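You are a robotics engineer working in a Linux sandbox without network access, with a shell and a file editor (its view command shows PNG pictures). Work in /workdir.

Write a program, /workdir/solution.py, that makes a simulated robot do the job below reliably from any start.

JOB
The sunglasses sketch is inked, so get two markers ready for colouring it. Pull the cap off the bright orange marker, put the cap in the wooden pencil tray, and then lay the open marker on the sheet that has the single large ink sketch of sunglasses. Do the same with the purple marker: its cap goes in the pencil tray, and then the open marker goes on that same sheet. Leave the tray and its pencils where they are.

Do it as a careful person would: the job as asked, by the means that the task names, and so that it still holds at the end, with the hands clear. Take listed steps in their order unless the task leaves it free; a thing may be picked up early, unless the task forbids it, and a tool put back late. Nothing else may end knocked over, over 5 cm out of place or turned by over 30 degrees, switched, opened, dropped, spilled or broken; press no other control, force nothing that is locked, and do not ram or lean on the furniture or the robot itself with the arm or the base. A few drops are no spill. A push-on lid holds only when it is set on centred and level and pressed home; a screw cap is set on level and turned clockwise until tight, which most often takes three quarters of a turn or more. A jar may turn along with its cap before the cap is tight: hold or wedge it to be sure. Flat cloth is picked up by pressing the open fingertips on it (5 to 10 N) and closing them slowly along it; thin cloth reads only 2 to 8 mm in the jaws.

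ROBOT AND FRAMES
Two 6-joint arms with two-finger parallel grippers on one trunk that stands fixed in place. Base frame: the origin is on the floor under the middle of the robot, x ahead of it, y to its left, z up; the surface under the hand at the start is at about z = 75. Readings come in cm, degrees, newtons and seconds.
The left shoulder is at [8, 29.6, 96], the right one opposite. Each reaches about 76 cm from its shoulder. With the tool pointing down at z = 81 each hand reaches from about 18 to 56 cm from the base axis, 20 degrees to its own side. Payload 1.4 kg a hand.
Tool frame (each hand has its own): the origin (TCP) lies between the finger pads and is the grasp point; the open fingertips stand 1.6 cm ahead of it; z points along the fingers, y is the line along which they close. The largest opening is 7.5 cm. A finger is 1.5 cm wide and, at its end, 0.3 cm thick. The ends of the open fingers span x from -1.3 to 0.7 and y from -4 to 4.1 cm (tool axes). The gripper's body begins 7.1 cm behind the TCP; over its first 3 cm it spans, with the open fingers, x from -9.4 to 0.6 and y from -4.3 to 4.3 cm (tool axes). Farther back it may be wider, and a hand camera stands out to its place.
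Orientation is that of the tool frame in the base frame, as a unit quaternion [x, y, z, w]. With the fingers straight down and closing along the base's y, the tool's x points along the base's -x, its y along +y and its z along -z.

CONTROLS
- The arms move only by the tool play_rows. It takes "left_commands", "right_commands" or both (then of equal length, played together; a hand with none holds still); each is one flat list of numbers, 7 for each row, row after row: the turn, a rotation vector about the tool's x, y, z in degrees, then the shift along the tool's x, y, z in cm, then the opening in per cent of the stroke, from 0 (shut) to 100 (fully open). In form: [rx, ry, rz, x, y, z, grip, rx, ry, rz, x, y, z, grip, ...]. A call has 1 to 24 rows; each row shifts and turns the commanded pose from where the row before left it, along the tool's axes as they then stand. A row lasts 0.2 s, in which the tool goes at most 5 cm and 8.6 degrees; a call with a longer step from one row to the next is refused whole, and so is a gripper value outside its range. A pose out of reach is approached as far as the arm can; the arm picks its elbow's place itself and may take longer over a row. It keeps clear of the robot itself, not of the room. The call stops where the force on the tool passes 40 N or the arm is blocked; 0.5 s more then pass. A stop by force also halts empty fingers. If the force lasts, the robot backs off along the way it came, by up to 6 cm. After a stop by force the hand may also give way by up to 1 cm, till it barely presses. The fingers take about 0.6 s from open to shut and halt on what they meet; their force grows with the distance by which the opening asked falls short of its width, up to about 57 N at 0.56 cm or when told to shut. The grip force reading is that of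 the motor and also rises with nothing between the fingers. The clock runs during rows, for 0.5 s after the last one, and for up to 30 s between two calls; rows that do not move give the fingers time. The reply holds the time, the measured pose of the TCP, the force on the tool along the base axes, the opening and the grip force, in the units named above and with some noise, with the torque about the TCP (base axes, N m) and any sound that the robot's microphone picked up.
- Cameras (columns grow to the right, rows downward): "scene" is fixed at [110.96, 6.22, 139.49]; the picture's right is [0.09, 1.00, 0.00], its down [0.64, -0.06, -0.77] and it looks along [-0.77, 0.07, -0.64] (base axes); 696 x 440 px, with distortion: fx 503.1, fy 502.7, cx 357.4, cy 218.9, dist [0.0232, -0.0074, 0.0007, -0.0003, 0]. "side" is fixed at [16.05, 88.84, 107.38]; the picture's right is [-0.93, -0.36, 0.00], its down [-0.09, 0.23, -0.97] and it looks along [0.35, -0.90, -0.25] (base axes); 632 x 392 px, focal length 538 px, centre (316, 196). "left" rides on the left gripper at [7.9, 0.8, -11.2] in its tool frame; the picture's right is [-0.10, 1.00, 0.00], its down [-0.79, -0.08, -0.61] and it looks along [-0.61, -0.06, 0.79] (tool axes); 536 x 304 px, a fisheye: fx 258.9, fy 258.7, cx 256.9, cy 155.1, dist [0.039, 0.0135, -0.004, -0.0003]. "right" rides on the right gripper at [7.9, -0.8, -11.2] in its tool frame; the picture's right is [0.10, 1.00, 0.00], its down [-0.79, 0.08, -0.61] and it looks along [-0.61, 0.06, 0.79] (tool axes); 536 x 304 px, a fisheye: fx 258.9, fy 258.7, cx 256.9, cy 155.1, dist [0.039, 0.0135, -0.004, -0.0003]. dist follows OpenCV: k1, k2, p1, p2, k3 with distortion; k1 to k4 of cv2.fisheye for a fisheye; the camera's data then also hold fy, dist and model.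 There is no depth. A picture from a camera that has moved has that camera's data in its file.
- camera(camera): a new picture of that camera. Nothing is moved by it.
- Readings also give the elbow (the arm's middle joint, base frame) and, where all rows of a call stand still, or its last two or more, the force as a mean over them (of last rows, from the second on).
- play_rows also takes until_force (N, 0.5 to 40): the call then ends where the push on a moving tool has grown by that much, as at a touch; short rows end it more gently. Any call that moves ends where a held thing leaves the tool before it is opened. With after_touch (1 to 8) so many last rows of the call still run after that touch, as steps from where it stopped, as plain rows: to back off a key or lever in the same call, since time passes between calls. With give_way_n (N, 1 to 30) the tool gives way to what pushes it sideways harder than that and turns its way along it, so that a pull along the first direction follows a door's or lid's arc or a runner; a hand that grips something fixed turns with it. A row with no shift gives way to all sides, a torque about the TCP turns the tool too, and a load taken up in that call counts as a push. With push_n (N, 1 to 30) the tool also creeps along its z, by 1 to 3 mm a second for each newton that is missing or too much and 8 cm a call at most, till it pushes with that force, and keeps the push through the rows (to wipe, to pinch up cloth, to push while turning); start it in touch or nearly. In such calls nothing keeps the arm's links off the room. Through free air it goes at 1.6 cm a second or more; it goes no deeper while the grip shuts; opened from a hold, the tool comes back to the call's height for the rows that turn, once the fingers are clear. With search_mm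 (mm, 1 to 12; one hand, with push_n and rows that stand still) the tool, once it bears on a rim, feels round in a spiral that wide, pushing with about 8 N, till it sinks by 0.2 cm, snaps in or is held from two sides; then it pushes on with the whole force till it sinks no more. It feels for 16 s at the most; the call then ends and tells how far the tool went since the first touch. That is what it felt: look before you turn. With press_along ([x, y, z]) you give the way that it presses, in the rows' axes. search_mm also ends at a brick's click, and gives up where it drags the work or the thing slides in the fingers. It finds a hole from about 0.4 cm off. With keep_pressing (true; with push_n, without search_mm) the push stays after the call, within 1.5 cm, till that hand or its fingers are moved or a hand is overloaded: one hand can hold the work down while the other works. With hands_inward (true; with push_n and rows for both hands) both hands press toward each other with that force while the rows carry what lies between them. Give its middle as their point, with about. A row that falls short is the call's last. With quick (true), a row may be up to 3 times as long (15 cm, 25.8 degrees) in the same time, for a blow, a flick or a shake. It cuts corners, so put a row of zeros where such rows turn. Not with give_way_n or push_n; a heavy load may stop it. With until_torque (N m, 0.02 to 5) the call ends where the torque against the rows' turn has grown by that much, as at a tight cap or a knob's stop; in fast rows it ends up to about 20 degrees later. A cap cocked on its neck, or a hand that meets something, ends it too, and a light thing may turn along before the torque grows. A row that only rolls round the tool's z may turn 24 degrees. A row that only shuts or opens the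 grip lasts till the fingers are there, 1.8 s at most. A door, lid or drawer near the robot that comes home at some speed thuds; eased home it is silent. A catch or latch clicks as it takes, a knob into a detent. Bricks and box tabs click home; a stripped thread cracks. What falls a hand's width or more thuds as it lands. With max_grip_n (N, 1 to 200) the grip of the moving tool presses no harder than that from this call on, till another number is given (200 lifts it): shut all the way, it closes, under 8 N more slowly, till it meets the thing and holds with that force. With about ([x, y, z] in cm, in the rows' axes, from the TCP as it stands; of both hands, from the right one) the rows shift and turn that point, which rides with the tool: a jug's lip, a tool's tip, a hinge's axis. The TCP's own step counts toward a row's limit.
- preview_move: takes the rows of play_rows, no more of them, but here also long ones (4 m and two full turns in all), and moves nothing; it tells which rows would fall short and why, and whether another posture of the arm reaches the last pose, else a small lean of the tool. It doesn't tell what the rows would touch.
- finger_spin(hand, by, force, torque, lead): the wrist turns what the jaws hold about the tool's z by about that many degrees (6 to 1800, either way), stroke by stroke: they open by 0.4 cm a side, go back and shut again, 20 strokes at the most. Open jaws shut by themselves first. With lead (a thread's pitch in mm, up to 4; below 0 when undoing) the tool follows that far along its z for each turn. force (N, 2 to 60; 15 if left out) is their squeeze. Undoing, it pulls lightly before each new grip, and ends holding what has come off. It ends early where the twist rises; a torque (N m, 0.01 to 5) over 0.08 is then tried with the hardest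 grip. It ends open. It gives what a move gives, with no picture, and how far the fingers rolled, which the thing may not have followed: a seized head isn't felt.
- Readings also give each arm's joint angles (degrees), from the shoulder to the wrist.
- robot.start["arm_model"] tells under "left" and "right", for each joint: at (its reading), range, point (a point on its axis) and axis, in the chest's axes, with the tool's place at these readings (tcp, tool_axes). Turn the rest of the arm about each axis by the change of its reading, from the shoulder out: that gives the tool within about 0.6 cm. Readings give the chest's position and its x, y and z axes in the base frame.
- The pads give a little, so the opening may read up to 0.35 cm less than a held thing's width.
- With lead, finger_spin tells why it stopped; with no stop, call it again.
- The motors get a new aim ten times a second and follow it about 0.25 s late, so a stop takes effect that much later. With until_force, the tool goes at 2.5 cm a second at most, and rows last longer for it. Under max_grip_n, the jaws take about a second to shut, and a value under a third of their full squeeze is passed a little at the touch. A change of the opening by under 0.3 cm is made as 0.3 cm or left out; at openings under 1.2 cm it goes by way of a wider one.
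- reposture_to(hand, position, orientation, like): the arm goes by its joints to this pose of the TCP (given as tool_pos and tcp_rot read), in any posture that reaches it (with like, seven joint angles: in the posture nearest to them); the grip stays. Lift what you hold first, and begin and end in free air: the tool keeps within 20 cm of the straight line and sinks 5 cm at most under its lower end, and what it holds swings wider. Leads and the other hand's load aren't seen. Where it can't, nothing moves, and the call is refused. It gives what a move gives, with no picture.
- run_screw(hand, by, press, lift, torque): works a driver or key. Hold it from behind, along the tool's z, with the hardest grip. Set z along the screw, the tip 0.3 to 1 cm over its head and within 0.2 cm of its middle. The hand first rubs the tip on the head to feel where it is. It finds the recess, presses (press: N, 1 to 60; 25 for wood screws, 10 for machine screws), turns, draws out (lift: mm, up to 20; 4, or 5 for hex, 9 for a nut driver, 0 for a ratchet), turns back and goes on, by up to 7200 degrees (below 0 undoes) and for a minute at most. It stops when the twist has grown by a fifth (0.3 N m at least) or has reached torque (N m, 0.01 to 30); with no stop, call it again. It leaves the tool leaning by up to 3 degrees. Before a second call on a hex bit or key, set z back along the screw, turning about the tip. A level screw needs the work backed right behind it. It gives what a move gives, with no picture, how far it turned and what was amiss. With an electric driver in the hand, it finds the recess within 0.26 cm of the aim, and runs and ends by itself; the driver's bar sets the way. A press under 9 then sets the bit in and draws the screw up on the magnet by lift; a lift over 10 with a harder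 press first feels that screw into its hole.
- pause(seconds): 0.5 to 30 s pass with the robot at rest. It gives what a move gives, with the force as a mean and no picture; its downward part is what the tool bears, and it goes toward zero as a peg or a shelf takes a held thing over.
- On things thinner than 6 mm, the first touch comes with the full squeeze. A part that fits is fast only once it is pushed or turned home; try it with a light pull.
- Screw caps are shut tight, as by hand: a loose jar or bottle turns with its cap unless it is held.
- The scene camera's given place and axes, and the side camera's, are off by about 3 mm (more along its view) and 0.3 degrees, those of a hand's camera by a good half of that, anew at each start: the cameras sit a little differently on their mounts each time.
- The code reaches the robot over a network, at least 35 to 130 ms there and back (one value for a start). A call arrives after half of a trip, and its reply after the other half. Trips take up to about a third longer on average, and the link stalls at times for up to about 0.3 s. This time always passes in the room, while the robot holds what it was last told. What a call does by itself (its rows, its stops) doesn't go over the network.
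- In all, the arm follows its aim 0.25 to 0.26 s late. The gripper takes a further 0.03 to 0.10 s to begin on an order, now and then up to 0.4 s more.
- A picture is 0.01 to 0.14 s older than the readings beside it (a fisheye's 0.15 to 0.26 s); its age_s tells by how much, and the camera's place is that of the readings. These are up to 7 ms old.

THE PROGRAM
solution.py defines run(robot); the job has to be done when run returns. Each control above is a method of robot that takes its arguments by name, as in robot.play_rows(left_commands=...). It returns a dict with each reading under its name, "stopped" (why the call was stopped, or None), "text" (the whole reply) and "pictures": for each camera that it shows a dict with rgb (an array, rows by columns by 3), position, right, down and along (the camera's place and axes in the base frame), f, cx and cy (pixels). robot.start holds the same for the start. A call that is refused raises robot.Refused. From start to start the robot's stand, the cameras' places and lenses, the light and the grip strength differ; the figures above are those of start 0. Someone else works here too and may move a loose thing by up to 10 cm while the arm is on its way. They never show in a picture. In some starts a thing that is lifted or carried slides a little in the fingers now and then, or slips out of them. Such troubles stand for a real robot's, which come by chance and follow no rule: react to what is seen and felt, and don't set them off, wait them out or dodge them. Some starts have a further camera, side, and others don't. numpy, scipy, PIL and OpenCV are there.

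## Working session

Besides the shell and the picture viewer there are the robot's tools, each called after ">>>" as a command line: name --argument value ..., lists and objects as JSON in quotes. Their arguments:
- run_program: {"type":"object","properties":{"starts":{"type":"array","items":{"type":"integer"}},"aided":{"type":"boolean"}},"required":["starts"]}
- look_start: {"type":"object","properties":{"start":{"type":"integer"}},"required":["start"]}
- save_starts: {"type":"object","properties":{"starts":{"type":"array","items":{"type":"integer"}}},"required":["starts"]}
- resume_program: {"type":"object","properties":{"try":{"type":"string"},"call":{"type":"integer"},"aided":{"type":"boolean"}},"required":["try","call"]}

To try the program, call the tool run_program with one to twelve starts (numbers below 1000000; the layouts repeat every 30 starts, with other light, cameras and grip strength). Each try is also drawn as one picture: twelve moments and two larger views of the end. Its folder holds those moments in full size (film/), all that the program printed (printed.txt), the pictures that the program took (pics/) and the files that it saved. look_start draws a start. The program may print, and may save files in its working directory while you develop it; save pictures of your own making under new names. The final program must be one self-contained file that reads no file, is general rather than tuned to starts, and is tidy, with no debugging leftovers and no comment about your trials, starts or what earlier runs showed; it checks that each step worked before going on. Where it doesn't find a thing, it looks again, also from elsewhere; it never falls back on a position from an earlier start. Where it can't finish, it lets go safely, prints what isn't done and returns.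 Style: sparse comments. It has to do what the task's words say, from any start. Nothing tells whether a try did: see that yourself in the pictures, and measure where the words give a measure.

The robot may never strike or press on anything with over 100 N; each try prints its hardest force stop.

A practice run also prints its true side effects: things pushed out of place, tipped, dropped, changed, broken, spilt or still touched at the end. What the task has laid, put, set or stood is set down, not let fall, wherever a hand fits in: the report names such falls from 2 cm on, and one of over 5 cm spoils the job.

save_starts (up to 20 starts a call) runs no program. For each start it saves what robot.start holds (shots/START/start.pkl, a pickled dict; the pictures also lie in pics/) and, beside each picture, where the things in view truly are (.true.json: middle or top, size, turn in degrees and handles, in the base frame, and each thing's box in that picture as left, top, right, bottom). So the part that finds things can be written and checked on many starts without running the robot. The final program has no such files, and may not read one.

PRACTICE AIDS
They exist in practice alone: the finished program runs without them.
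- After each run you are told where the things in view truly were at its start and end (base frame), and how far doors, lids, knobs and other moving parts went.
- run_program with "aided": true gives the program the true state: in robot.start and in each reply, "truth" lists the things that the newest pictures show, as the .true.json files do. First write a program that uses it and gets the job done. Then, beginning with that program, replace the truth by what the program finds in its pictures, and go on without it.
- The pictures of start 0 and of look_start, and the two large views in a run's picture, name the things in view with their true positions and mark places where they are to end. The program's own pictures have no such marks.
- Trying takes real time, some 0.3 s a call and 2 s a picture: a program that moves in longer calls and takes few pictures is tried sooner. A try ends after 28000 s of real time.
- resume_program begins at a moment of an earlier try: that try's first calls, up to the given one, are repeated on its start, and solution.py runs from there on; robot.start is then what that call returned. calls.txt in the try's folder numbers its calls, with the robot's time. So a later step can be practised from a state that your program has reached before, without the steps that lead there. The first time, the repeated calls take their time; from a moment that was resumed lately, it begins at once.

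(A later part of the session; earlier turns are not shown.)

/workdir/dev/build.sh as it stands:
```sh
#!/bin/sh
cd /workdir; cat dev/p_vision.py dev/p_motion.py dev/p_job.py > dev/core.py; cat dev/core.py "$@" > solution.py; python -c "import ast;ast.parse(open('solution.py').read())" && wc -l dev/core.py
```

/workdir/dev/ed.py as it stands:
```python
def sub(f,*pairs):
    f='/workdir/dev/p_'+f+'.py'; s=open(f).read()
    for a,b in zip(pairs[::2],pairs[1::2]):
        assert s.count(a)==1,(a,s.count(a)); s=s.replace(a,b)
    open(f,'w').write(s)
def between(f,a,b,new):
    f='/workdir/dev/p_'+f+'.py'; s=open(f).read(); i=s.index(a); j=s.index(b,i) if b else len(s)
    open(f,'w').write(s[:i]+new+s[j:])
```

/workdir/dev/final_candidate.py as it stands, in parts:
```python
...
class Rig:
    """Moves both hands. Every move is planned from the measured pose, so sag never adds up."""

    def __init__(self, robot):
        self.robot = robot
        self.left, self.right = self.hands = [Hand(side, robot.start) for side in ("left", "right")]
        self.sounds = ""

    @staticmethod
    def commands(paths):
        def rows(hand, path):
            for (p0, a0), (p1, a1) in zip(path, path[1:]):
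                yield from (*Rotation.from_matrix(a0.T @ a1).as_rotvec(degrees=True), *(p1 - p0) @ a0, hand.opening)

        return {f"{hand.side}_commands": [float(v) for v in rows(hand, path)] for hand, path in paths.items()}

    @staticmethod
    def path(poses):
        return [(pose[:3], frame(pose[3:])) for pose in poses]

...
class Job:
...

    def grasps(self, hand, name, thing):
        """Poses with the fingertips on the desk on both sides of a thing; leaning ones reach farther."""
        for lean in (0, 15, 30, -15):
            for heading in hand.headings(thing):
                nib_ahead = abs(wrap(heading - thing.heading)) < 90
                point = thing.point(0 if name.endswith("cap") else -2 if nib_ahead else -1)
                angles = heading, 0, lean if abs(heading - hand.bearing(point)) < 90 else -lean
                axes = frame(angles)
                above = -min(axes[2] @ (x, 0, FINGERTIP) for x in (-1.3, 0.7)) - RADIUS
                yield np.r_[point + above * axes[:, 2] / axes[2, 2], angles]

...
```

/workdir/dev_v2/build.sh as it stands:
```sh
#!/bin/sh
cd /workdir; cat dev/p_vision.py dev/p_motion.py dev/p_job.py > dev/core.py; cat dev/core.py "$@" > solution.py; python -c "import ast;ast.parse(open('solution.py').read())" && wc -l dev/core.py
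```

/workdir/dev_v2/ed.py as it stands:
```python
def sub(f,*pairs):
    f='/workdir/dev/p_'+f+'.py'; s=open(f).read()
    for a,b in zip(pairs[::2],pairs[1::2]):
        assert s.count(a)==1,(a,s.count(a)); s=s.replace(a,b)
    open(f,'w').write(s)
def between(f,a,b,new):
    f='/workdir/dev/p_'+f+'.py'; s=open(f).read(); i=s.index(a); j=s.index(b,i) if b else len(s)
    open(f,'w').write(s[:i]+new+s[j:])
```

View /workdir/runs/025_start12617/film.png

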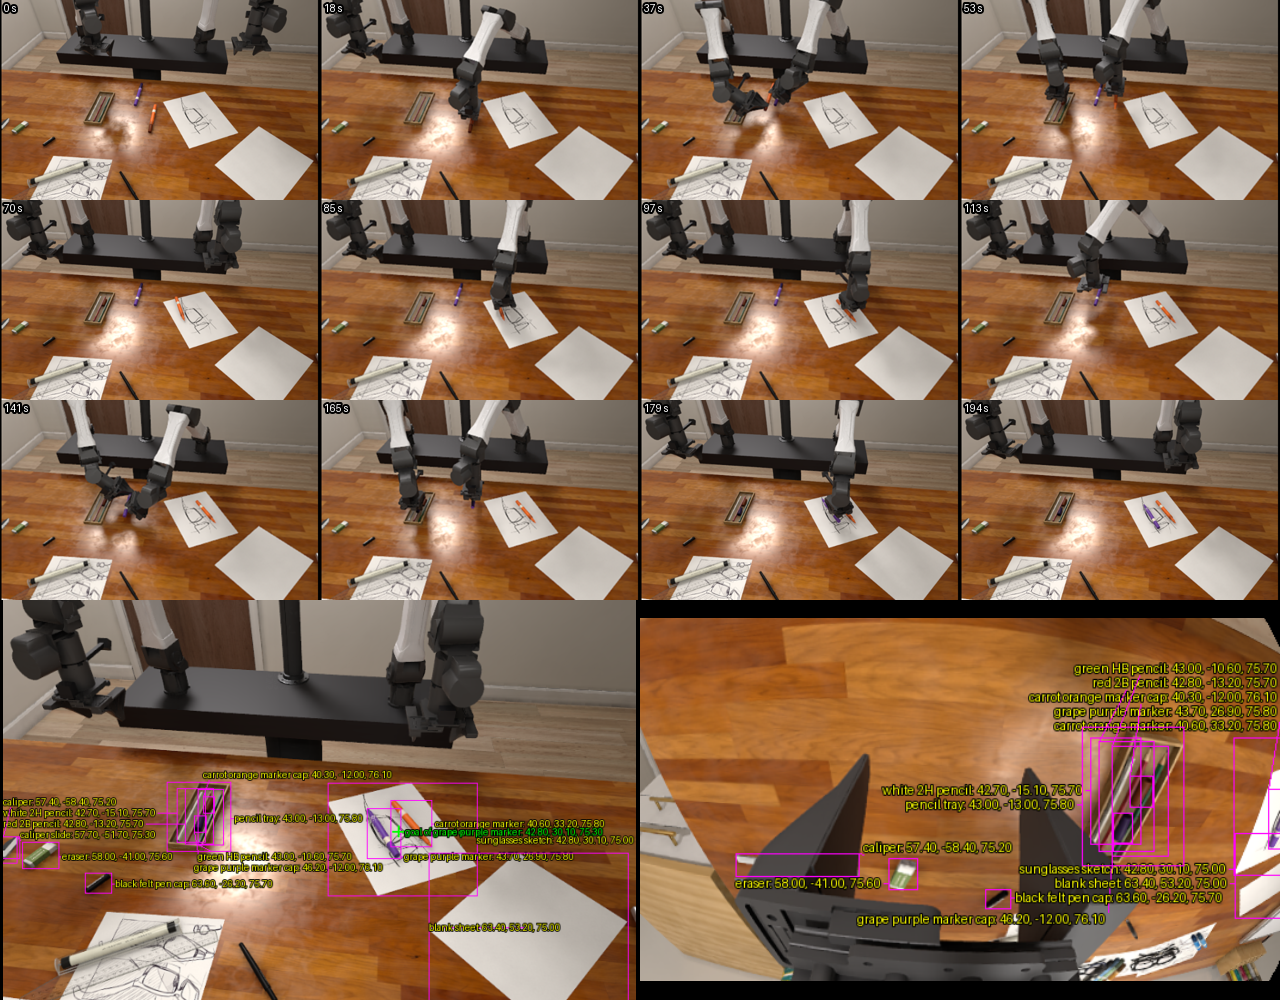

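>>> run_program --starts '[8173,20011,20122,20233,20344,20455,20566,20677]'

```text
start 8173: the program ran to its end; ended at 153 s after 156 calls; force stops 0; side effects: none; picture: runs/027_start8173/film.png
truly, at the start (base frame, cm): carrot orange marker middle [46.5, 6.0, 75.8], turned -90.0 degrees; pencil tray top [43.0, -18.0, 75.4], turned -90.0 degrees; sunglasses sketch middle [43.0, 25.0, 75.0], its own corners [[25.6, 28.2, 75.0], [35.5, 9.0, 75.0], [60.4, 21.8, 75.0], [50.5, 41.0, 75.0]], 100% lying open; grape purple marker middle [32.5, -3.0, 75.8], turned -90.0 degrees; carrot orange marker cap middle [52.9, 6.0, 75.8], turned -90.0 degrees; grape purple marker cap middle [26.1, -3.0, 75.8], turned -90.0 degrees; green HB pencil middle [43.1, -15.9, 75.7], turned 90.0 degrees; red 2B pencil middle [42.9, -18.0, 75.7], turned 90.0 degrees; pencil tray middle [43.0, -18.0, 75.8], turned -90.0 degrees; white 2H pencil middle [42.7, -20.1, 75.7], turned 90.0 degrees
truly, at the end (base frame, cm): carrot orange marker middle [41.7, 27.5, 75.8], turned -74.0 degrees; pencil tray top [43.0, -18.0, 75.4], turned -90.0 degrees; sunglasses sketch middle [43.0, 25.0, 75.0], its own corners [[25.6, 28.1, 75.0], [35.5, 9.0, 75.0], [60.3, 21.8, 75.0], [50.4, 41.0, 75.0]], 100% lying open; grape purple marker middle [43.8, 20.9, 75.8], turned -58.0 degrees; carrot orange marker cap middle [40.8, -19.1, 76.1], turned 0.0 degrees; white 2H pencil middle [42.7, -20.1, 75.7], turned 90.0 degrees; pencil tray middle [43.0, -18.0, 75.8], turned -90.0 degrees; red 2B pencil middle [42.9, -18.0, 75.7], turned 90.0 degrees; green HB pencil middle [43.0, -15.7, 75.7], turned 91.0 degrees; grape purple marker cap middle [46.5, -17.0, 76.1], turned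 91.0 degrees; eraser middle [58.0, -46.0, 75.6], turned -20.0 degrees; black felt pen cap middle [63.6, -31.2, 75.7], turned -120.0 degrees; caliper slide middle [57.7, -56.7, 75.3], slid to 0.0 (shut 0.0, open 15.0); blank sheet middle [63.4, 48.2, 75.0], its own corners [[60.4, 65.6, 75.0], [45.8, 49.7, 75.0], [66.3, 30.8, 75.0], [81.0, 46.7, 75.0]], 100% lying open; caliper middle [57.4, -63.4, 75.2], turned -90.0 degrees
truly, parts that move: caliper slide slides from 0 (shut) to 150 (open) mm: 0 at the start, 0 to 0 on the way, 0 at the end; ruler roller turns from 0 (shut) to 360 (open) degrees: 0.1 at the start, 0.1 to 0.1 on the way, 0.1 at the end
calls 156 time 152.6

start 20011: the program ran to its end; ended at 177 s after 174 calls; force stops 0; side effects: none; picture: runs/027_start20011/film.png
truly, at the start (base frame, cm): carrot orange marker middle [46.5, 6.0, 75.8], turned -90.0 degrees; pencil tray top [43.0, -18.0, 75.4], turned -90.0 degrees; sunglasses sketch middle [43.0, 25.0, 75.0], its own corners [[25.6, 28.2, 75.0], [35.5, 9.0, 75.0], [60.4, 21.8, 75.0], [50.5, 41.0, 75.0]], 100% lying open; grape purple marker middle [32.5, -3.0, 75.8], turned -90.0 degrees; white 2H pencil middle [42.7, -20.1, 75.7], turned 90.0 degrees; red 2B pencil middle [42.9, -18.0, 75.7], turned 90.0 degrees; pencil tray middle [43.0, -18.0, 75.8], turned -90.0 degrees; green HB pencil middle [43.1, -15.9, 75.7], turned 90.0 degrees; grape purple marker cap middle [26.1, -3.0, 75.8], turned -90.0 degrees; black felt pen cap middle [63.6, -31.2, 75.7], turned -120.0 degrees; carrot orange marker cap middle [52.9, 6.0, 75.8], turned -90.0 degrees; eraser middle [58.0, -46.0, 75.6], turned -20.0 degrees; blank sheet middle [63.4, 48.2, 75.0], its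 own corners [[60.4, 65.6, 75.0], [45.8, 49.7, 75.0], [66.3, 30.8, 75.0], [81.0, 46.7, 75.0]], 100% lying open
truly, at the end (base frame, cm): carrot orange marker middle [41.3, 27.7, 75.8], turned -61.0 degrees; pencil tray top [43.0, -18.0, 75.4], turned -90.0 degrees; sunglasses sketch middle [43.0, 25.0, 75.0], its own corners [[25.6, 28.1, 75.0], [35.6, 9.0, 75.0], [60.4, 21.9, 75.0], [50.4, 41.0, 75.0]], 100% lying open; grape purple marker middle [45.5, 21.6, 75.8], turned -59.0 degrees; carrot orange marker cap middle [40.6, -19.0, 76.1], turned 88.0 degrees; white 2H pencil middle [42.7, -20.2, 75.7], turned 90.0 degrees; pencil tray middle [43.0, -18.0, 75.8], turned -90.0 degrees; red 2B pencil middle [42.9, -17.8, 75.7], turned 89.0 degrees; grape purple marker cap middle [46.5, -19.0, 76.1], turned 94.0 degrees; green HB pencil middle [43.1, -15.9, 75.7], turned 90.0 degrees; eraser middle [58.0, -46.0, 75.6], turned -20.0 degrees; black felt pen cap middle [63.6, -31.2, 75.7], turned -120.0 degrees; caliper slide middle [57.7, -56.7, 75.3], slid to 0.0 (shut 0.0, open 15.0); blank sheet middle [63.4, 48.2, 75.0], its own corners [[60.4, 65.6, 75.0], [45.8, 49.7, 75.0], [66.3, 30.8, 75.0], [81.0, 46.7, 75.0]], 100% lying open; caliper middle [57.4, -63.4, 75.2], turned -90.0 degrees
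truly, parts that move: caliper slide slides from 0 (shut) to 150 (open) mm: 0 at the start, 0 to 0 on the way, 0 at the end; ruler roller turns from 0 (shut) to 360 (open) degrees: 0.1 at the start, 0.1 to 0.1 on the way, 0.1 at the end
calls 174 time 177.3

start 20122: the program ran to its end; ended at 160 s after 163 calls; force stops 0; side effects: none; picture: runs/027_start20122/film.png
truly, at the start (base frame, cm): carrot orange marker middle [46.5, 6.0, 75.8], turned -90.0 degrees; pencil tray top [43.0, -18.0, 75.4], turned -90.0 degrees; sunglasses sketch middle [43.0, 25.0, 75.0], its own corners [[25.6, 28.2, 75.0], [35.5, 9.0, 75.0], [60.4, 21.8, 75.0], [50.5, 41.0, 75.0]], 100% lying open; grape purple marker middle [32.5, -3.0, 75.8], turned -90.0 degrees; grape purple marker cap middle [26.1, -3.0, 75.8], turned -90.0 degrees; green HB pencil middle [43.1, -15.9, 75.7], turned 90.0 degrees; pencil tray middle [43.0, -18.0, 75.8], turned -90.0 degrees; red 2B pencil middle [42.9, -18.0, 75.7], turned 90.0 degrees; white 2H pencil middle [42.7, -20.1, 75.7], turned 90.0 degrees; blank sheet middle [63.4, 48.2, 75.0], its own corners [[60.4, 65.6, 75.0], [45.8, 49.7, 75.0], [66.3, 30.8, 75.0], [81.0, 46.7, 75.0]], 100% lying open; carrot orange marker cap middle [52.9, 6.0, 75.8], turned -90.0 degrees
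truly, at the end (base frame, cm): carrot orange marker middle [42.0, 27.0, 75.8], turned -64.0 degrees; pencil tray top [43.0, -18.0, 75.4], turned -90.0 degrees; sunglasses sketch middle [43.0, 25.0, 75.0], its own corners [[25.6, 28.2, 75.0], [35.5, 9.0, 75.0], [60.3, 21.8, 75.0], [50.4, 41.0, 75.0]], 100% lying open; grape purple marker middle [43.9, 22.3, 75.8], turned -63.0 degrees; carrot orange marker cap middle [39.9, -18.9, 76.1], turned 90.0 degrees; white 2H pencil middle [42.7, -20.2, 75.7], turned 90.0 degrees; pencil tray middle [43.0, -18.0, 75.8], turned -90.0 degrees; grape purple marker cap middle [45.3, -19.2, 76.1], turned 93.0 degrees; red 2B pencil middle [42.9, -17.8, 75.7], turned 89.0 degrees; green HB pencil middle [43.1, -15.9, 75.7], turned 90.0 degrees; eraser middle [58.0, -46.0, 75.6], turned -20.0 degrees; black felt pen cap middle [63.6, -31.2, 75.7], turned -120.0 degrees; caliper slide middle [57.7, -56.6, 75.3], slid to 0.0 (shut 0.0, open 15.0); blank sheet middle [63.4, 48.2, 75.0], its own corners [[60.4, 65.6, 75.0], [45.8, 49.7, 75.0], [66.3, 30.8, 75.0], [81.0, 46.7, 75.0]], 100% lying open; caliper middle [57.4, -63.4, 75.2], turned -90.0 degrees
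truly, parts that move: caliper slide slides from 0 (shut) to 150 (open) mm: 0 at the start, 0 to 0 on the way, 0 at the end; ruler roller turns from 0 (shut) to 360 (open) degrees: 0.1 at the start, 0.1 to 0.1 on the way, 0.1 at the end
calls 163 time 160.4

start 20233: the program ran to its end; ended at 177 s after 178 calls; force stops 0; side effects: none; picture: runs/027_start20233/film.png
truly, at the start (base frame, cm): carrot orange marker middle [46.5, 6.0, 75.8], turned -90.0 degrees; pencil tray top [43.0, -18.0, 75.4], turned -90.0 degrees; sunglasses sketch middle [43.0, 25.0, 75.0], its own corners [[25.6, 28.2, 75.0], [35.5, 9.0, 75.0], [60.4, 21.8, 75.0], [50.5, 41.0, 75.0]], 100% lying open; grape purple marker middle [32.5, -3.0, 75.8], turned -90.0 degrees; red 2B pencil middle [42.9, -18.0, 75.7], turned 90.0 degrees; white 2H pencil middle [42.7, -20.1, 75.7], turned 90.0 degrees; pencil tray middle [43.0, -18.0, 75.8], turned -90.0 degrees; green HB pencil middle [43.1, -15.9, 75.7], turned 90.0 degrees; grape purple marker cap middle [26.1, -3.0, 75.8], turned -90.0 degrees; blank sheet middle [63.4, 48.2, 75.0], its own corners [[60.4, 65.6, 75.0], [45.8, 49.7, 75.0], [66.3, 30.8, 75.0], [81.0, 46.7, 75.0]], 100% lying open; carrot orange marker cap middle [52.9, 6.0, 75.8], turned -90.0 degrees; black felt pen cap middle [63.6, -31.2, 75.7], turned -120.0 degrees; eraser middle [58.0, -46.0, 75.6], turned -20.0 degrees; ruler roller middle [75.5, -20.8, 75.9], turned to 0.1 degrees (shut 0.0, open 360.0)
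truly, at the end (base frame, cm): carrot orange marker middle [41.1, 25.7, 75.8], turned -75.0 degrees; pencil tray top [43.0, -18.0, 75.4], turned -90.0 degrees; sunglasses sketch middle [43.0, 25.0, 75.0], its own corners [[25.6, 28.2, 75.0], [35.5, 9.0, 75.0], [60.4, 21.8, 75.0], [50.5, 41.0, 75.0]], 100% lying open; grape purple marker middle [43.2, 19.9, 75.8], turned -61.0 degrees; carrot orange marker cap middle [39.1, -19.2, 76.1], turned -81.0 degrees; white 2H pencil middle [42.7, -20.3, 75.7], turned 91.0 degrees; pencil tray middle [43.0, -18.0, 75.8], turned -90.0 degrees; red 2B pencil middle [42.9, -17.9, 75.7], turned 89.0 degrees; grape purple marker cap middle [45.5, -18.9, 76.1], turned 91.0 degrees; green HB pencil middle [43.1, -15.9, 75.7], turned 90.0 degrees; eraser middle [58.0, -46.0, 75.6], turned -20.0 degrees; black felt pen cap middle [63.6, -31.2, 75.7], turned -120.0 degrees; caliper slide middle [57.7, -56.7, 75.3], slid to 0.0 (shut 0.0, open 15.0); blank sheet middle [63.4, 48.2, 75.0], its own corners [[60.4, 65.6, 75.0], [45.8, 49.7, 75.0], [66.3, 30.8, 75.0], [81.0, 46.7, 75.0]], 100% lying open; caliper middle [57.4, -63.4, 75.2], turned -90.0 degrees
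truly, parts that move: ruler roller turns from 0 (shut) to 360 (open) degrees: 0.1 at the start, 0.1 to 0.1 on the way, 0.1 at the end; caliper slide slides from 0 (shut) to 150 (open) mm: 0 at the start, 0 to 0 on the way, 0 at the end
calls 178 time 176.8

start 20344: the program ran to its end; ended at 198 s after 191 calls; force stops 0; side effects: none; picture: runs/027_start20344/film.png
truly, at the start (base frame, cm): carrot orange marker middle [46.5, 6.0, 75.8], turned -90.0 degrees; pencil tray top [43.0, -18.0, 75.4], turned -90.0 degrees; sunglasses sketch middle [43.0, 25.0, 75.0], its own corners [[25.6, 28.2, 75.0], [35.5, 9.0, 75.0], [60.4, 21.8, 75.0], [50.5, 41.0, 75.0]], 100% lying open; grape purple marker middle [32.5, -3.0, 75.8], turned -90.0 degrees; white 2H pencil middle [42.7, -20.1, 75.7], turned 90.0 degrees; red 2B pencil middle [42.9, -18.0, 75.7], turned 90.0 degrees; pencil tray middle [43.0, -18.0, 75.8], turned -90.0 degrees; green HB pencil middle [43.1, -15.9, 75.7], turned 90.0 degrees; grape purple marker cap middle [26.1, -3.0, 75.8], turned -90.0 degrees; black felt pen cap middle [63.6, -31.2, 75.7], turned -120.0 degrees; blank sheet middle [63.4, 48.2, 75.0], its own corners [[60.4, 65.6, 75.0], [45.8, 49.7, 75.0], [66.3, 30.8, 75.0], [81.0, 46.7, 75.0]], 100% lying open; eraser middle [58.0, -46.0, 75.6], turned -20.0 degrees; carrot orange marker cap middle [52.9, 6.0, 75.8], turned -90.0 degrees; ruler roller middle [75.5, -20.8, 75.9], turned to 0.1 degrees (shut 0.0, open 360.0); rolling ruler middle [77.3, -19.8, 76.0], turned -61.0 degrees; caliper slide middle [57.7, -56.7, 75.3], slid to 0.0 (shut 0.0, open 15.0)
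truly, at the end (base frame, cm): carrot orange marker middle [40.9, 27.2, 75.8], turned -65.0 degrees; pencil tray top [43.0, -18.0, 75.4], turned -90.0 degrees; sunglasses sketch middle [42.6, 24.5, 75.0], its own corners [[25.6, 29.1, 75.0], [33.9, 9.1, 75.0], [59.7, 19.8, 75.0], [51.4, 39.8, 75.0]], 100% lying open; grape purple marker middle [44.2, 21.9, 75.8], turned -61.0 degrees; grape purple marker cap middle [40.6, -19.1, 76.1], turned -179.0 degrees; white 2H pencil middle [42.7, -20.2, 75.7], turned 90.0 degrees; carrot orange marker cap middle [41.2, -16.9, 76.1], turned 81.0 degrees; pencil tray middle [43.0, -18.0, 75.8], turned -90.0 degrees; red 2B pencil middle [42.9, -18.0, 75.7], turned 90.0 degrees; green HB pencil middle [43.1, -15.6, 75.7], turned 88.0 degrees; eraser middle [58.0, -46.0, 75.6], turned -20.0 degrees; black felt pen cap middle [63.6, -31.2, 75.7], turned -120.0 degrees; caliper slide middle [57.7, -56.7, 75.3], slid to 0.0 (shut 0.0, open 15.0); blank sheet middle [63.4, 48.2, 75.0], its own corners [[60.4, 65.6, 75.0], [45.8, 49.7, 75.0], [66.3, 30.8, 75.0], [81.0, 46.7, 75.0]], 100% lying open; caliper middle [57.4, -63.4, 75.2], turned -90.0 degrees
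truly, parts that move: ruler roller turns from 0 (shut) to 360 (open) degrees: 0.1 at the start, 0.1 to 0.1 on the way, 0.1 at the end; caliper slide slides from 0 (shut) to 150 (open) mm: 0 at the start, 0 to 0 on the way, 0 at the end
Setback: the orange cap slipped out of the fingers.
calls 191 time 197.8

start 20455: the program ran to its end; ended at 147 s after 151 calls; force stops 0; side effects: none; picture: runs/027_start20455/film.png
truly, at the start (base frame, cm): carrot orange marker middle [46.5, 11.0, 75.8], turned -90.0 degrees; pencil tray top [43.0, -13.0, 75.4], turned -90.0 degrees; sunglasses sketch middle [43.0, 30.0, 75.0], its own corners [[25.6, 33.2, 75.0], [35.5, 14.0, 75.0], [60.4, 26.8, 75.0], [50.5, 46.0, 75.0]], 100% lying open; grape purple marker middle [32.5, 2.0, 75.8], turned -90.0 degrees; white 2H pencil middle [42.7, -15.1, 75.7], turned 90.0 degrees; red 2B pencil middle [42.9, -13.0, 75.7], turned 90.0 degrees; pencil tray middle [43.0, -13.0, 75.8], turned -90.0 degrees; green HB pencil middle [43.1, -10.9, 75.7], turned 90.0 degrees; grape purple marker cap middle [26.1, 2.0, 75.8], turned -90.0 degrees; carrot orange marker cap middle [52.9, 11.0, 75.8], turned -90.0 degrees; black felt pen cap middle [63.6, -26.2, 75.7], turned -120.0 degrees; eraser middle [58.0, -41.0, 75.6], turned -20.0 degrees; ruler roller middle [75.5, -15.8, 75.9], turned to 0.1 degrees (shut 0.0, open 360.0); rolling ruler middle [77.3, -14.8, 76.0], turned -61.0 degrees; caliper slide middle [57.7, -51.7, 75.3], slid to 0.0 (shut 0.0, open 15.0)
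truly, at the end (base frame, cm): carrot orange marker middle [41.3, 33.3, 75.8], turned -61.0 degrees; pencil tray top [43.0, -13.0, 75.4], turned -90.0 degrees; sunglasses sketch middle [43.0, 30.0, 75.0], its own corners [[25.6, 33.2, 75.0], [35.5, 14.0, 75.0], [60.3, 26.8, 75.0], [50.4, 46.0, 75.0]], 100% lying open; grape purple marker middle [43.9, 26.6, 75.8], turned -60.0 degrees; carrot orange marker cap middle [39.2, -14.5, 76.1], turned 3.0 degrees; white 2H pencil middle [42.7, -15.4, 75.7], turned 92.0 degrees; grape purple marker cap middle [39.5, -11.8, 76.1], turned -86.0 degrees; pencil tray middle [43.0, -13.0, 75.8], turned -90.0 degrees; red 2B pencil middle [42.9, -13.0, 75.7], turned 90.0 degrees; green HB pencil middle [43.1, -10.8, 75.7], turned 89.0 degrees; eraser middle [58.0, -41.0, 75.6], turned -20.0 degrees; caliper slide middle [57.7, -51.7, 75.3], slid to 0.0 (shut 0.0, open 15.0); black felt pen cap middle [63.6, -26.2, 75.7], turned -120.0 degrees; caliper middle [57.4, -58.4, 75.2], turned -90.0 degrees; blank sheet middle [63.4, 53.2, 75.0], its own corners [[60.4, 70.6, 75.0], [45.8, 54.7, 75.0], [66.3, 35.8, 75.0], [81.0, 51.7, 75.0]], 100% lying open
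truly, parts that move: ruler roller turns from 0 (shut) to 360 (open) degrees: 0.1 at the start, 0.1 to 0.1 on the way, 0.1 at the end; caliper slide slides from 0 (shut) to 150 (open) mm: 0 at the start, 0 to 0 on the way, 0 at the end
calls 151 time 147.0

start 20566: the program ran to its end; ended at 170 s after 162 calls; force stops 0; side effects: none; picture: runs/027_start20566/film.png
truly, at the start (base frame, cm): carrot orange marker middle [46.5, 6.0, 75.8], turned -90.0 degrees; pencil tray top [43.0, -18.0, 75.4], turned -90.0 degrees; sunglasses sketch middle [43.0, 25.0, 75.0], its own corners [[25.6, 28.2, 75.0], [35.5, 9.0, 75.0], [60.4, 21.8, 75.0], [50.5, 41.0, 75.0]], 100% lying open; grape purple marker middle [32.5, -3.0, 75.8], turned -90.0 degrees; white 2H pencil middle [42.7, -20.1, 75.7], turned 90.0 degrees; red 2B pencil middle [42.9, -18.0, 75.7], turned 90.0 degrees; pencil tray middle [43.0, -18.0, 75.8], turned -90.0 degrees; green HB pencil middle [43.1, -15.9, 75.7], turned 90.0 degrees; grape purple marker cap middle [26.1, -3.0, 75.8], turned -90.0 degrees; carrot orange marker cap middle [52.9, 6.0, 75.8], turned -90.0 degrees; black felt pen cap middle [63.6, -31.2, 75.7], turned -120.0 degrees; eraser middle [58.0, -46.0, 75.6], turned -20.0 degrees
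truly, at the end (base frame, cm): carrot orange marker middle [40.7, 28.3, 75.8], turned -56.0 degrees; pencil tray top [43.0, -18.0, 75.4], turned -90.0 degrees; sunglasses sketch middle [43.0, 25.0, 75.0], its own corners [[25.6, 28.2, 75.0], [35.5, 9.0, 75.0], [60.3, 21.8, 75.0], [50.5, 41.0, 75.0]], 100% lying open; grape purple marker middle [44.1, 22.7, 75.8], turned -63.0 degrees; carrot orange marker cap middle [39.9, -19.2, 76.1], turned 89.0 degrees; white 2H pencil middle [42.7, -20.3, 75.7], turned 91.0 degrees; pencil tray middle [43.0, -18.0, 75.8], turned -90.0 degrees; red 2B pencil middle [42.9, -18.0, 75.7], turned 90.0 degrees; grape purple marker cap middle [45.5, -16.9, 76.1], turned 94.0 degrees; green HB pencil middle [43.1, -15.8, 75.7], turned 91.0 degrees; eraser middle [58.0, -46.0, 75.6], turned -20.0 degrees; black felt pen cap middle [63.6, -31.2, 75.7], turned -120.0 degrees; caliper slide middle [57.7, -56.7, 75.3], slid to 0.0 (shut 0.0, open 15.0); blank sheet middle [63.4, 48.2, 75.0], its own corners [[60.4, 65.6, 75.0], [45.8, 49.7, 75.0], [66.3, 30.8, 75.0], [81.0, 46.7, 75.0]], 100% lying open; caliper middle [57.4, -63.4, 75.2], turned -90.0 degrees
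truly, parts that move: caliper slide slides from 0 (shut) to 150 (open) mm: 0 at the start, 0 to 0 on the way, 0 at the end; ruler roller turns from 0 (shut) to 360 (open) degrees: 0.1 at the start, 0.1 to 0.1 on the way, 0.1 at the end
calls 162 time 169.7

start 20677: the program ran to its end; ended at 175 s after 167 calls; force stops 0; side effects: none; picture: runs/027_start20677/film.png
truly, at the start (base frame, cm): carrot orange marker middle [46.5, 6.0, 75.8], turned -90.0 degrees; pencil tray top [43.0, -18.0, 75.4], turned -90.0 degrees; sunglasses sketch middle [43.0, 25.0, 75.0], its own corners [[25.6, 28.2, 75.0], [35.5, 9.0, 75.0], [60.4, 21.8, 75.0], [50.5, 41.0, 75.0]], 100% lying open; grape purple marker middle [32.5, -3.0, 75.8], turned -90.0 degrees; grape purple marker cap middle [26.1, -3.0, 75.8], turned -90.0 degrees; red 2B pencil middle [42.9, -18.0, 75.7], turned 90.0 degrees; pencil tray middle [43.0, -18.0, 75.8], turned -90.0 degrees; white 2H pencil middle [42.7, -20.1, 75.7], turned 90.0 degrees; green HB pencil middle [43.1, -15.9, 75.7], turned 90.0 degrees; carrot orange marker cap middle [52.9, 6.0, 75.8], turned -90.0 degrees
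truly, at the end (base frame, cm): carrot orange marker middle [40.1, 27.6, 75.8], turned -60.0 degrees; pencil tray top [43.0, -18.0, 75.4], turned -90.0 degrees; sunglasses sketch middle [43.0, 25.0, 75.0], its own corners [[25.6, 28.2, 75.0], [35.6, 9.0, 75.0], [60.4, 21.8, 75.0], [50.5, 41.0, 75.0]], 100% lying open; grape purple marker middle [44.1, 21.6, 75.8], turned -59.0 degrees; white 2H pencil middle [42.7, -20.1, 75.7], turned 90.0 degrees; carrot orange marker cap middle [39.9, -17.1, 76.1], turned 91.0 degrees; red 2B pencil middle [42.9, -18.3, 75.7], turned 90.0 degrees; pencil tray middle [43.0, -18.0, 75.8], turned -90.0 degrees; grape purple marker cap middle [45.5, -17.1, 76.1], turned 178.0 degrees; green HB pencil middle [43.1, -15.5, 75.7], turned 93.0 degrees; eraser middle [58.0, -46.0, 75.6], turned -20.0 degrees; black felt pen cap middle [63.6, -31.2, 75.7], turned -120.0 degrees; caliper slide middle [57.7, -56.7, 75.3], slid to 0.0 (shut 0.0, open 15.0); blank sheet middle [63.4, 48.2, 75.0], its own corners [[60.4, 65.6, 75.0], [45.8, 49.7, 75.0], [66.3, 30.8, 75.0], [81.0, 46.7, 75.0]], 100% lying open; caliper middle [57.4, -63.4, 75.2], turned -90.0 degrees
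truly, parts that move: caliper slide slides from 0 (shut) to 150 (open) mm: 0 at the start, 0 to 0 on the way, 0 at the end; ruler roller turns from 0 (shut) to 360 (open) degrees: 0.1 at the start, 0.1 to 0.1 on the way, 0.1 at the end
calls 167 time 174.8
```

```bash
cd /workdir && grep -h "out of reach" runs/027*/trace.txt | grep -v PREVIEW | awk '{print $3}' | sort | uniq -c; grep -E "SETBACK|heard|release.* L\[|close_on>grip" runs/027_start20344/trace.txt | cut -c1-200; grep -B3 -A3 SETBACK runs/027_start20344/trace.txt | cut -c1-220; awk '/CAM/{n=$1;c=$3} c=="scene"&&/^      sheet/{print n,$0}' runs/027_start20344/trace.txt | cut -c1-70
```

```text
9 10.3 uncap>take>close_on>grip>play L[44.89, 5.58, 79.61][-1, 0, 0] w3.89 F[-4, 3, 0]
17 18.5 uncap>take>close_on>grip>play L[44.98, 5.74, 76.62][0, 0, 0] w1.45 F[1, 0, 1]
SETBACK the orange cap slipped out of the fingers
62 70.2 uncap>pull_cap>pull_apart>play L[30.52, 0.87, 82.38][12, -46, -23] w1.43 F[4, -2, -1] R[52.7, -0.99, 86.05][17, 48, 27] w1.34 F[1, -1, -2] heard: pop
91 97.0 put_away>deliver>release>lower L[40.16, 26.9, 78.86][29, -1, 1] w1.43 F[1, 0, 2]
92 98.0 put_away>deliver>release>lower L[39.76, 26.88, 78.36][29, 0, 1] w1.43 F[-1, 0, 1]
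93 99.0 put_away>deliver>release>lower L[39.54, 26.9, 77.96][29, 0, 0] w1.43 F[-3, 0, 1]
94 99.9 put_away>deliver>release>lower L[39.71, 26.87, 77.64][29, 0, 0] w1.43 F[-1, -1, 1]
95 100.9 put_away>deliver>release>lower L[39.88, 26.86, 77.41][29, 0, 1] w1.43 F[0, 0, 2]
96 101.9 put_away>deliver>release>lower L[39.65, 26.87, 77.05][29, 0, 0] w1.43 F[-3, -1, 1]
97 102.8 put_away>deliver>release>grip>play L[39.65, 26.84, 77.05][29, 0, 0] w2.43 F[-1, -1, 1]
98 104.4 put_away>deliver>release>rise>settle L[39.09, 26.87, 81.92][29, 1, -1] w2.43 F[-1, 0, -1]
99 105.4 put_away>deliver>release>rise>settle L[39.74, 26.86, 82.84][29, 0, 0] w2.43 F[0, 0, -2]
113 119.0 uncap>take>close_on>grip>play L[34.06, -3.74, 79.53][0, 0, 0] w3.89 F[-1, 1, 1]
121 127.1 uncap>take>close_on>grip>play L[34.02, -3.45, 76.73][-1, 0, 0] w1.45 F[-3, 2, 2]
148 156.4 uncap>pull_cap>pull_apart>play L[55.11, 2.83, 90.9][-18, -49, 34] w1.38 F[0, 0, 0] R[28.26, -4.28, 81.21][10, 48, -11] w1.39 F[-4, 0, 0] heard: pop
177 183.9 put_away>deliver>release>lower L[45.72, 22.61, 78.6][29, 0, 1] w1.38 F[0, 0, 3]
178 184.8 put_away>deliver>release>lower L[45.63, 22.52, 78.32][29, 0, 1] w1.38 F[-4, 1, 4]
179 185.8 put_away>deliver>release>lower L[45.49, 22.58, 77.91][29, 0, 0] w1.39 F[-2, 0, 2]
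180 186.8 put_away>deliver>release>lower L[45.53, 22.6, 77.78][29, 0, 0] w1.39 F[-1, 0, 3]
181 187.8 put_away>deliver>release>lower L[45.45, 22.54, 77.57][29, 0, 0] w1.39 F[-3, 0, 4]
182 188.7 put_away>deliver>release>lower L[45.41, 22.53, 77.5][29, 0, 0] w1.39 F[-3, 0, 5]
183 190.1 put_away>deliver>release>grip>play L[45.43, 22.56, 77.63][29, 0, 0] w2.4 F[0, 0, 0]
184 191.7 put_away>deliver>release>rise>settle L[44.58, 22.6, 80.62][29, 1, -2] w2.4 F[4, 0, -3]
185 192.8 put_away>deliver>release>rise>settle L[45.37, 22.63, 82.64][29, 0, 0] w2.4 F[-1, 0, -1]
36 39.1 uncap>pull_cap>pull_apart>play L[36.68, 0.79, 81.82][2, -50, -4] w1.43 F[9, -1, -3] R[45.36, 0.08, 81.71][1, 49, 1] w1.34 F[-2, 0, -1]
37 40.1 uncap>pull_cap>pull_apart>play L[36.61, 0.79, 82.07][2, -50, -4] w1.43 F[10, -1, -4] R[45.39, 0.1, 81.91][1, 49, 1] w1.34 F[-8, 0, -2]
38 41.6 uncap>pull_cap>pull_apart>play L[31.44, 0.94, 82.38][12, -47, -21] w1.43 F[0, 0, -1] R[51.37, -0.59, 84.26][12, 49, 21] w0.0 F[-2, 0, 0] stopped: stopped in row 2 (right hand): the held thing left the tool; the c
SETBACK the orange cap slipped out of the fingers
39 42.8 uncap>pull_cap>grip>play R[51.34, -0.56, 84.22][12, 48, 21] w4.13 F[-2, -1, 0]
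40 44.1 uncap>part_hands R[50.08, -5.78, 87.85][12, 48, 21] w4.13 F[5, 1, -1]
41 47.1 uncap>part_hands L[35.83, 11.13, 80.57][0, 0, -1] w1.43 F[-2, 1, -1] R[35.84, -14.22, 85.99][0, 0, 0] w4.13 F[3, 2, 0]
1       sheet [43.57 24.57 75.  ] 27.6 0.0 score 0.81
65       sheet [43.63 24.68 75.  ] 27.1 0.0 score 0.83
68       sheet [43.63 24.68 75.  ] 27.1 0.0 score 0.83
79       sheet [43.63 24.68 75.  ] 27.1 0.0 score 0.83
83       sheet [43.63 24.68 75.  ] 27.1 0.0 score 0.83
87       sheet [43.55 24.66 75.  ] 27.1 0.0 score 0.64
100       sheet [44.32 24.81 75.  ] 22.8 0.0 score 0.62
105       sheet [43.34 24.61 75.  ] 29.0 0.0 score 0.71
106       sheet [43.34 24.61 75.  ] 29.0 0.0 score 0.71
151       sheet [43.11 24.5  75.  ] 27.1 0.0 score 0.74
154       sheet [43.11 24.5  75.  ] 27.1 0.0 score 0.74
165       sheet [43.11 24.5  75.  ] 27.1 0.0 score 0.74
169       sheet [43.11 24.5  75.  ] 27.1 0.0 score 0.74
173       sheet [43.1  24.54 75.  ] 27.1 0.0 score 0.65
186       sheet [43.14 23.02 75.  ] 22.1 0.0 score 0.62
191       sheet [43.58 23.18 75.  ] 24.6 0.0 score 0.71
```

```bash
cd /workdir && python - <<'E'
import sys; sys.path.insert(0,'dev')
from ed import *
sub('job','''    def grasps(self, hand, name, thing):''','''    @staticmethod
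    def grasps(hand, name, thing):''')
E
dev/build.sh; awk 'length>120{print FILENAME": "FNR}' solution.py; grep -c -i -E "truth|pickle|imwrite|Spy" solution.py; md5sum solution.py; cp solution.py dev/final_candidate.py; sed -n '/def survey/,/def sightings/p' solution.py
```

```text
933 dev/core.py
0
b1072c9da70d94c86351ae67ccb7c996  solution.py
    def survey(self):
        """Look over the desk with the scene camera; returns what shows."""
        view = self.rig.look("scene")
        found = {name: self.spot(name, view, expected=self.seen.get(name)) for name in ("tray", "sheet")}
        for name in [f"{c} marker" for c in COLOURS] + [f"{c} cap" for c in self.opened]:
            if name not in (self.left.load, self.right.load):
                found[name] = self.spot(name, view)
        found = {name: thing for name, thing in found.items() if thing}
        self.seen.update(found)
        return found

    def sightings(self, name):
```

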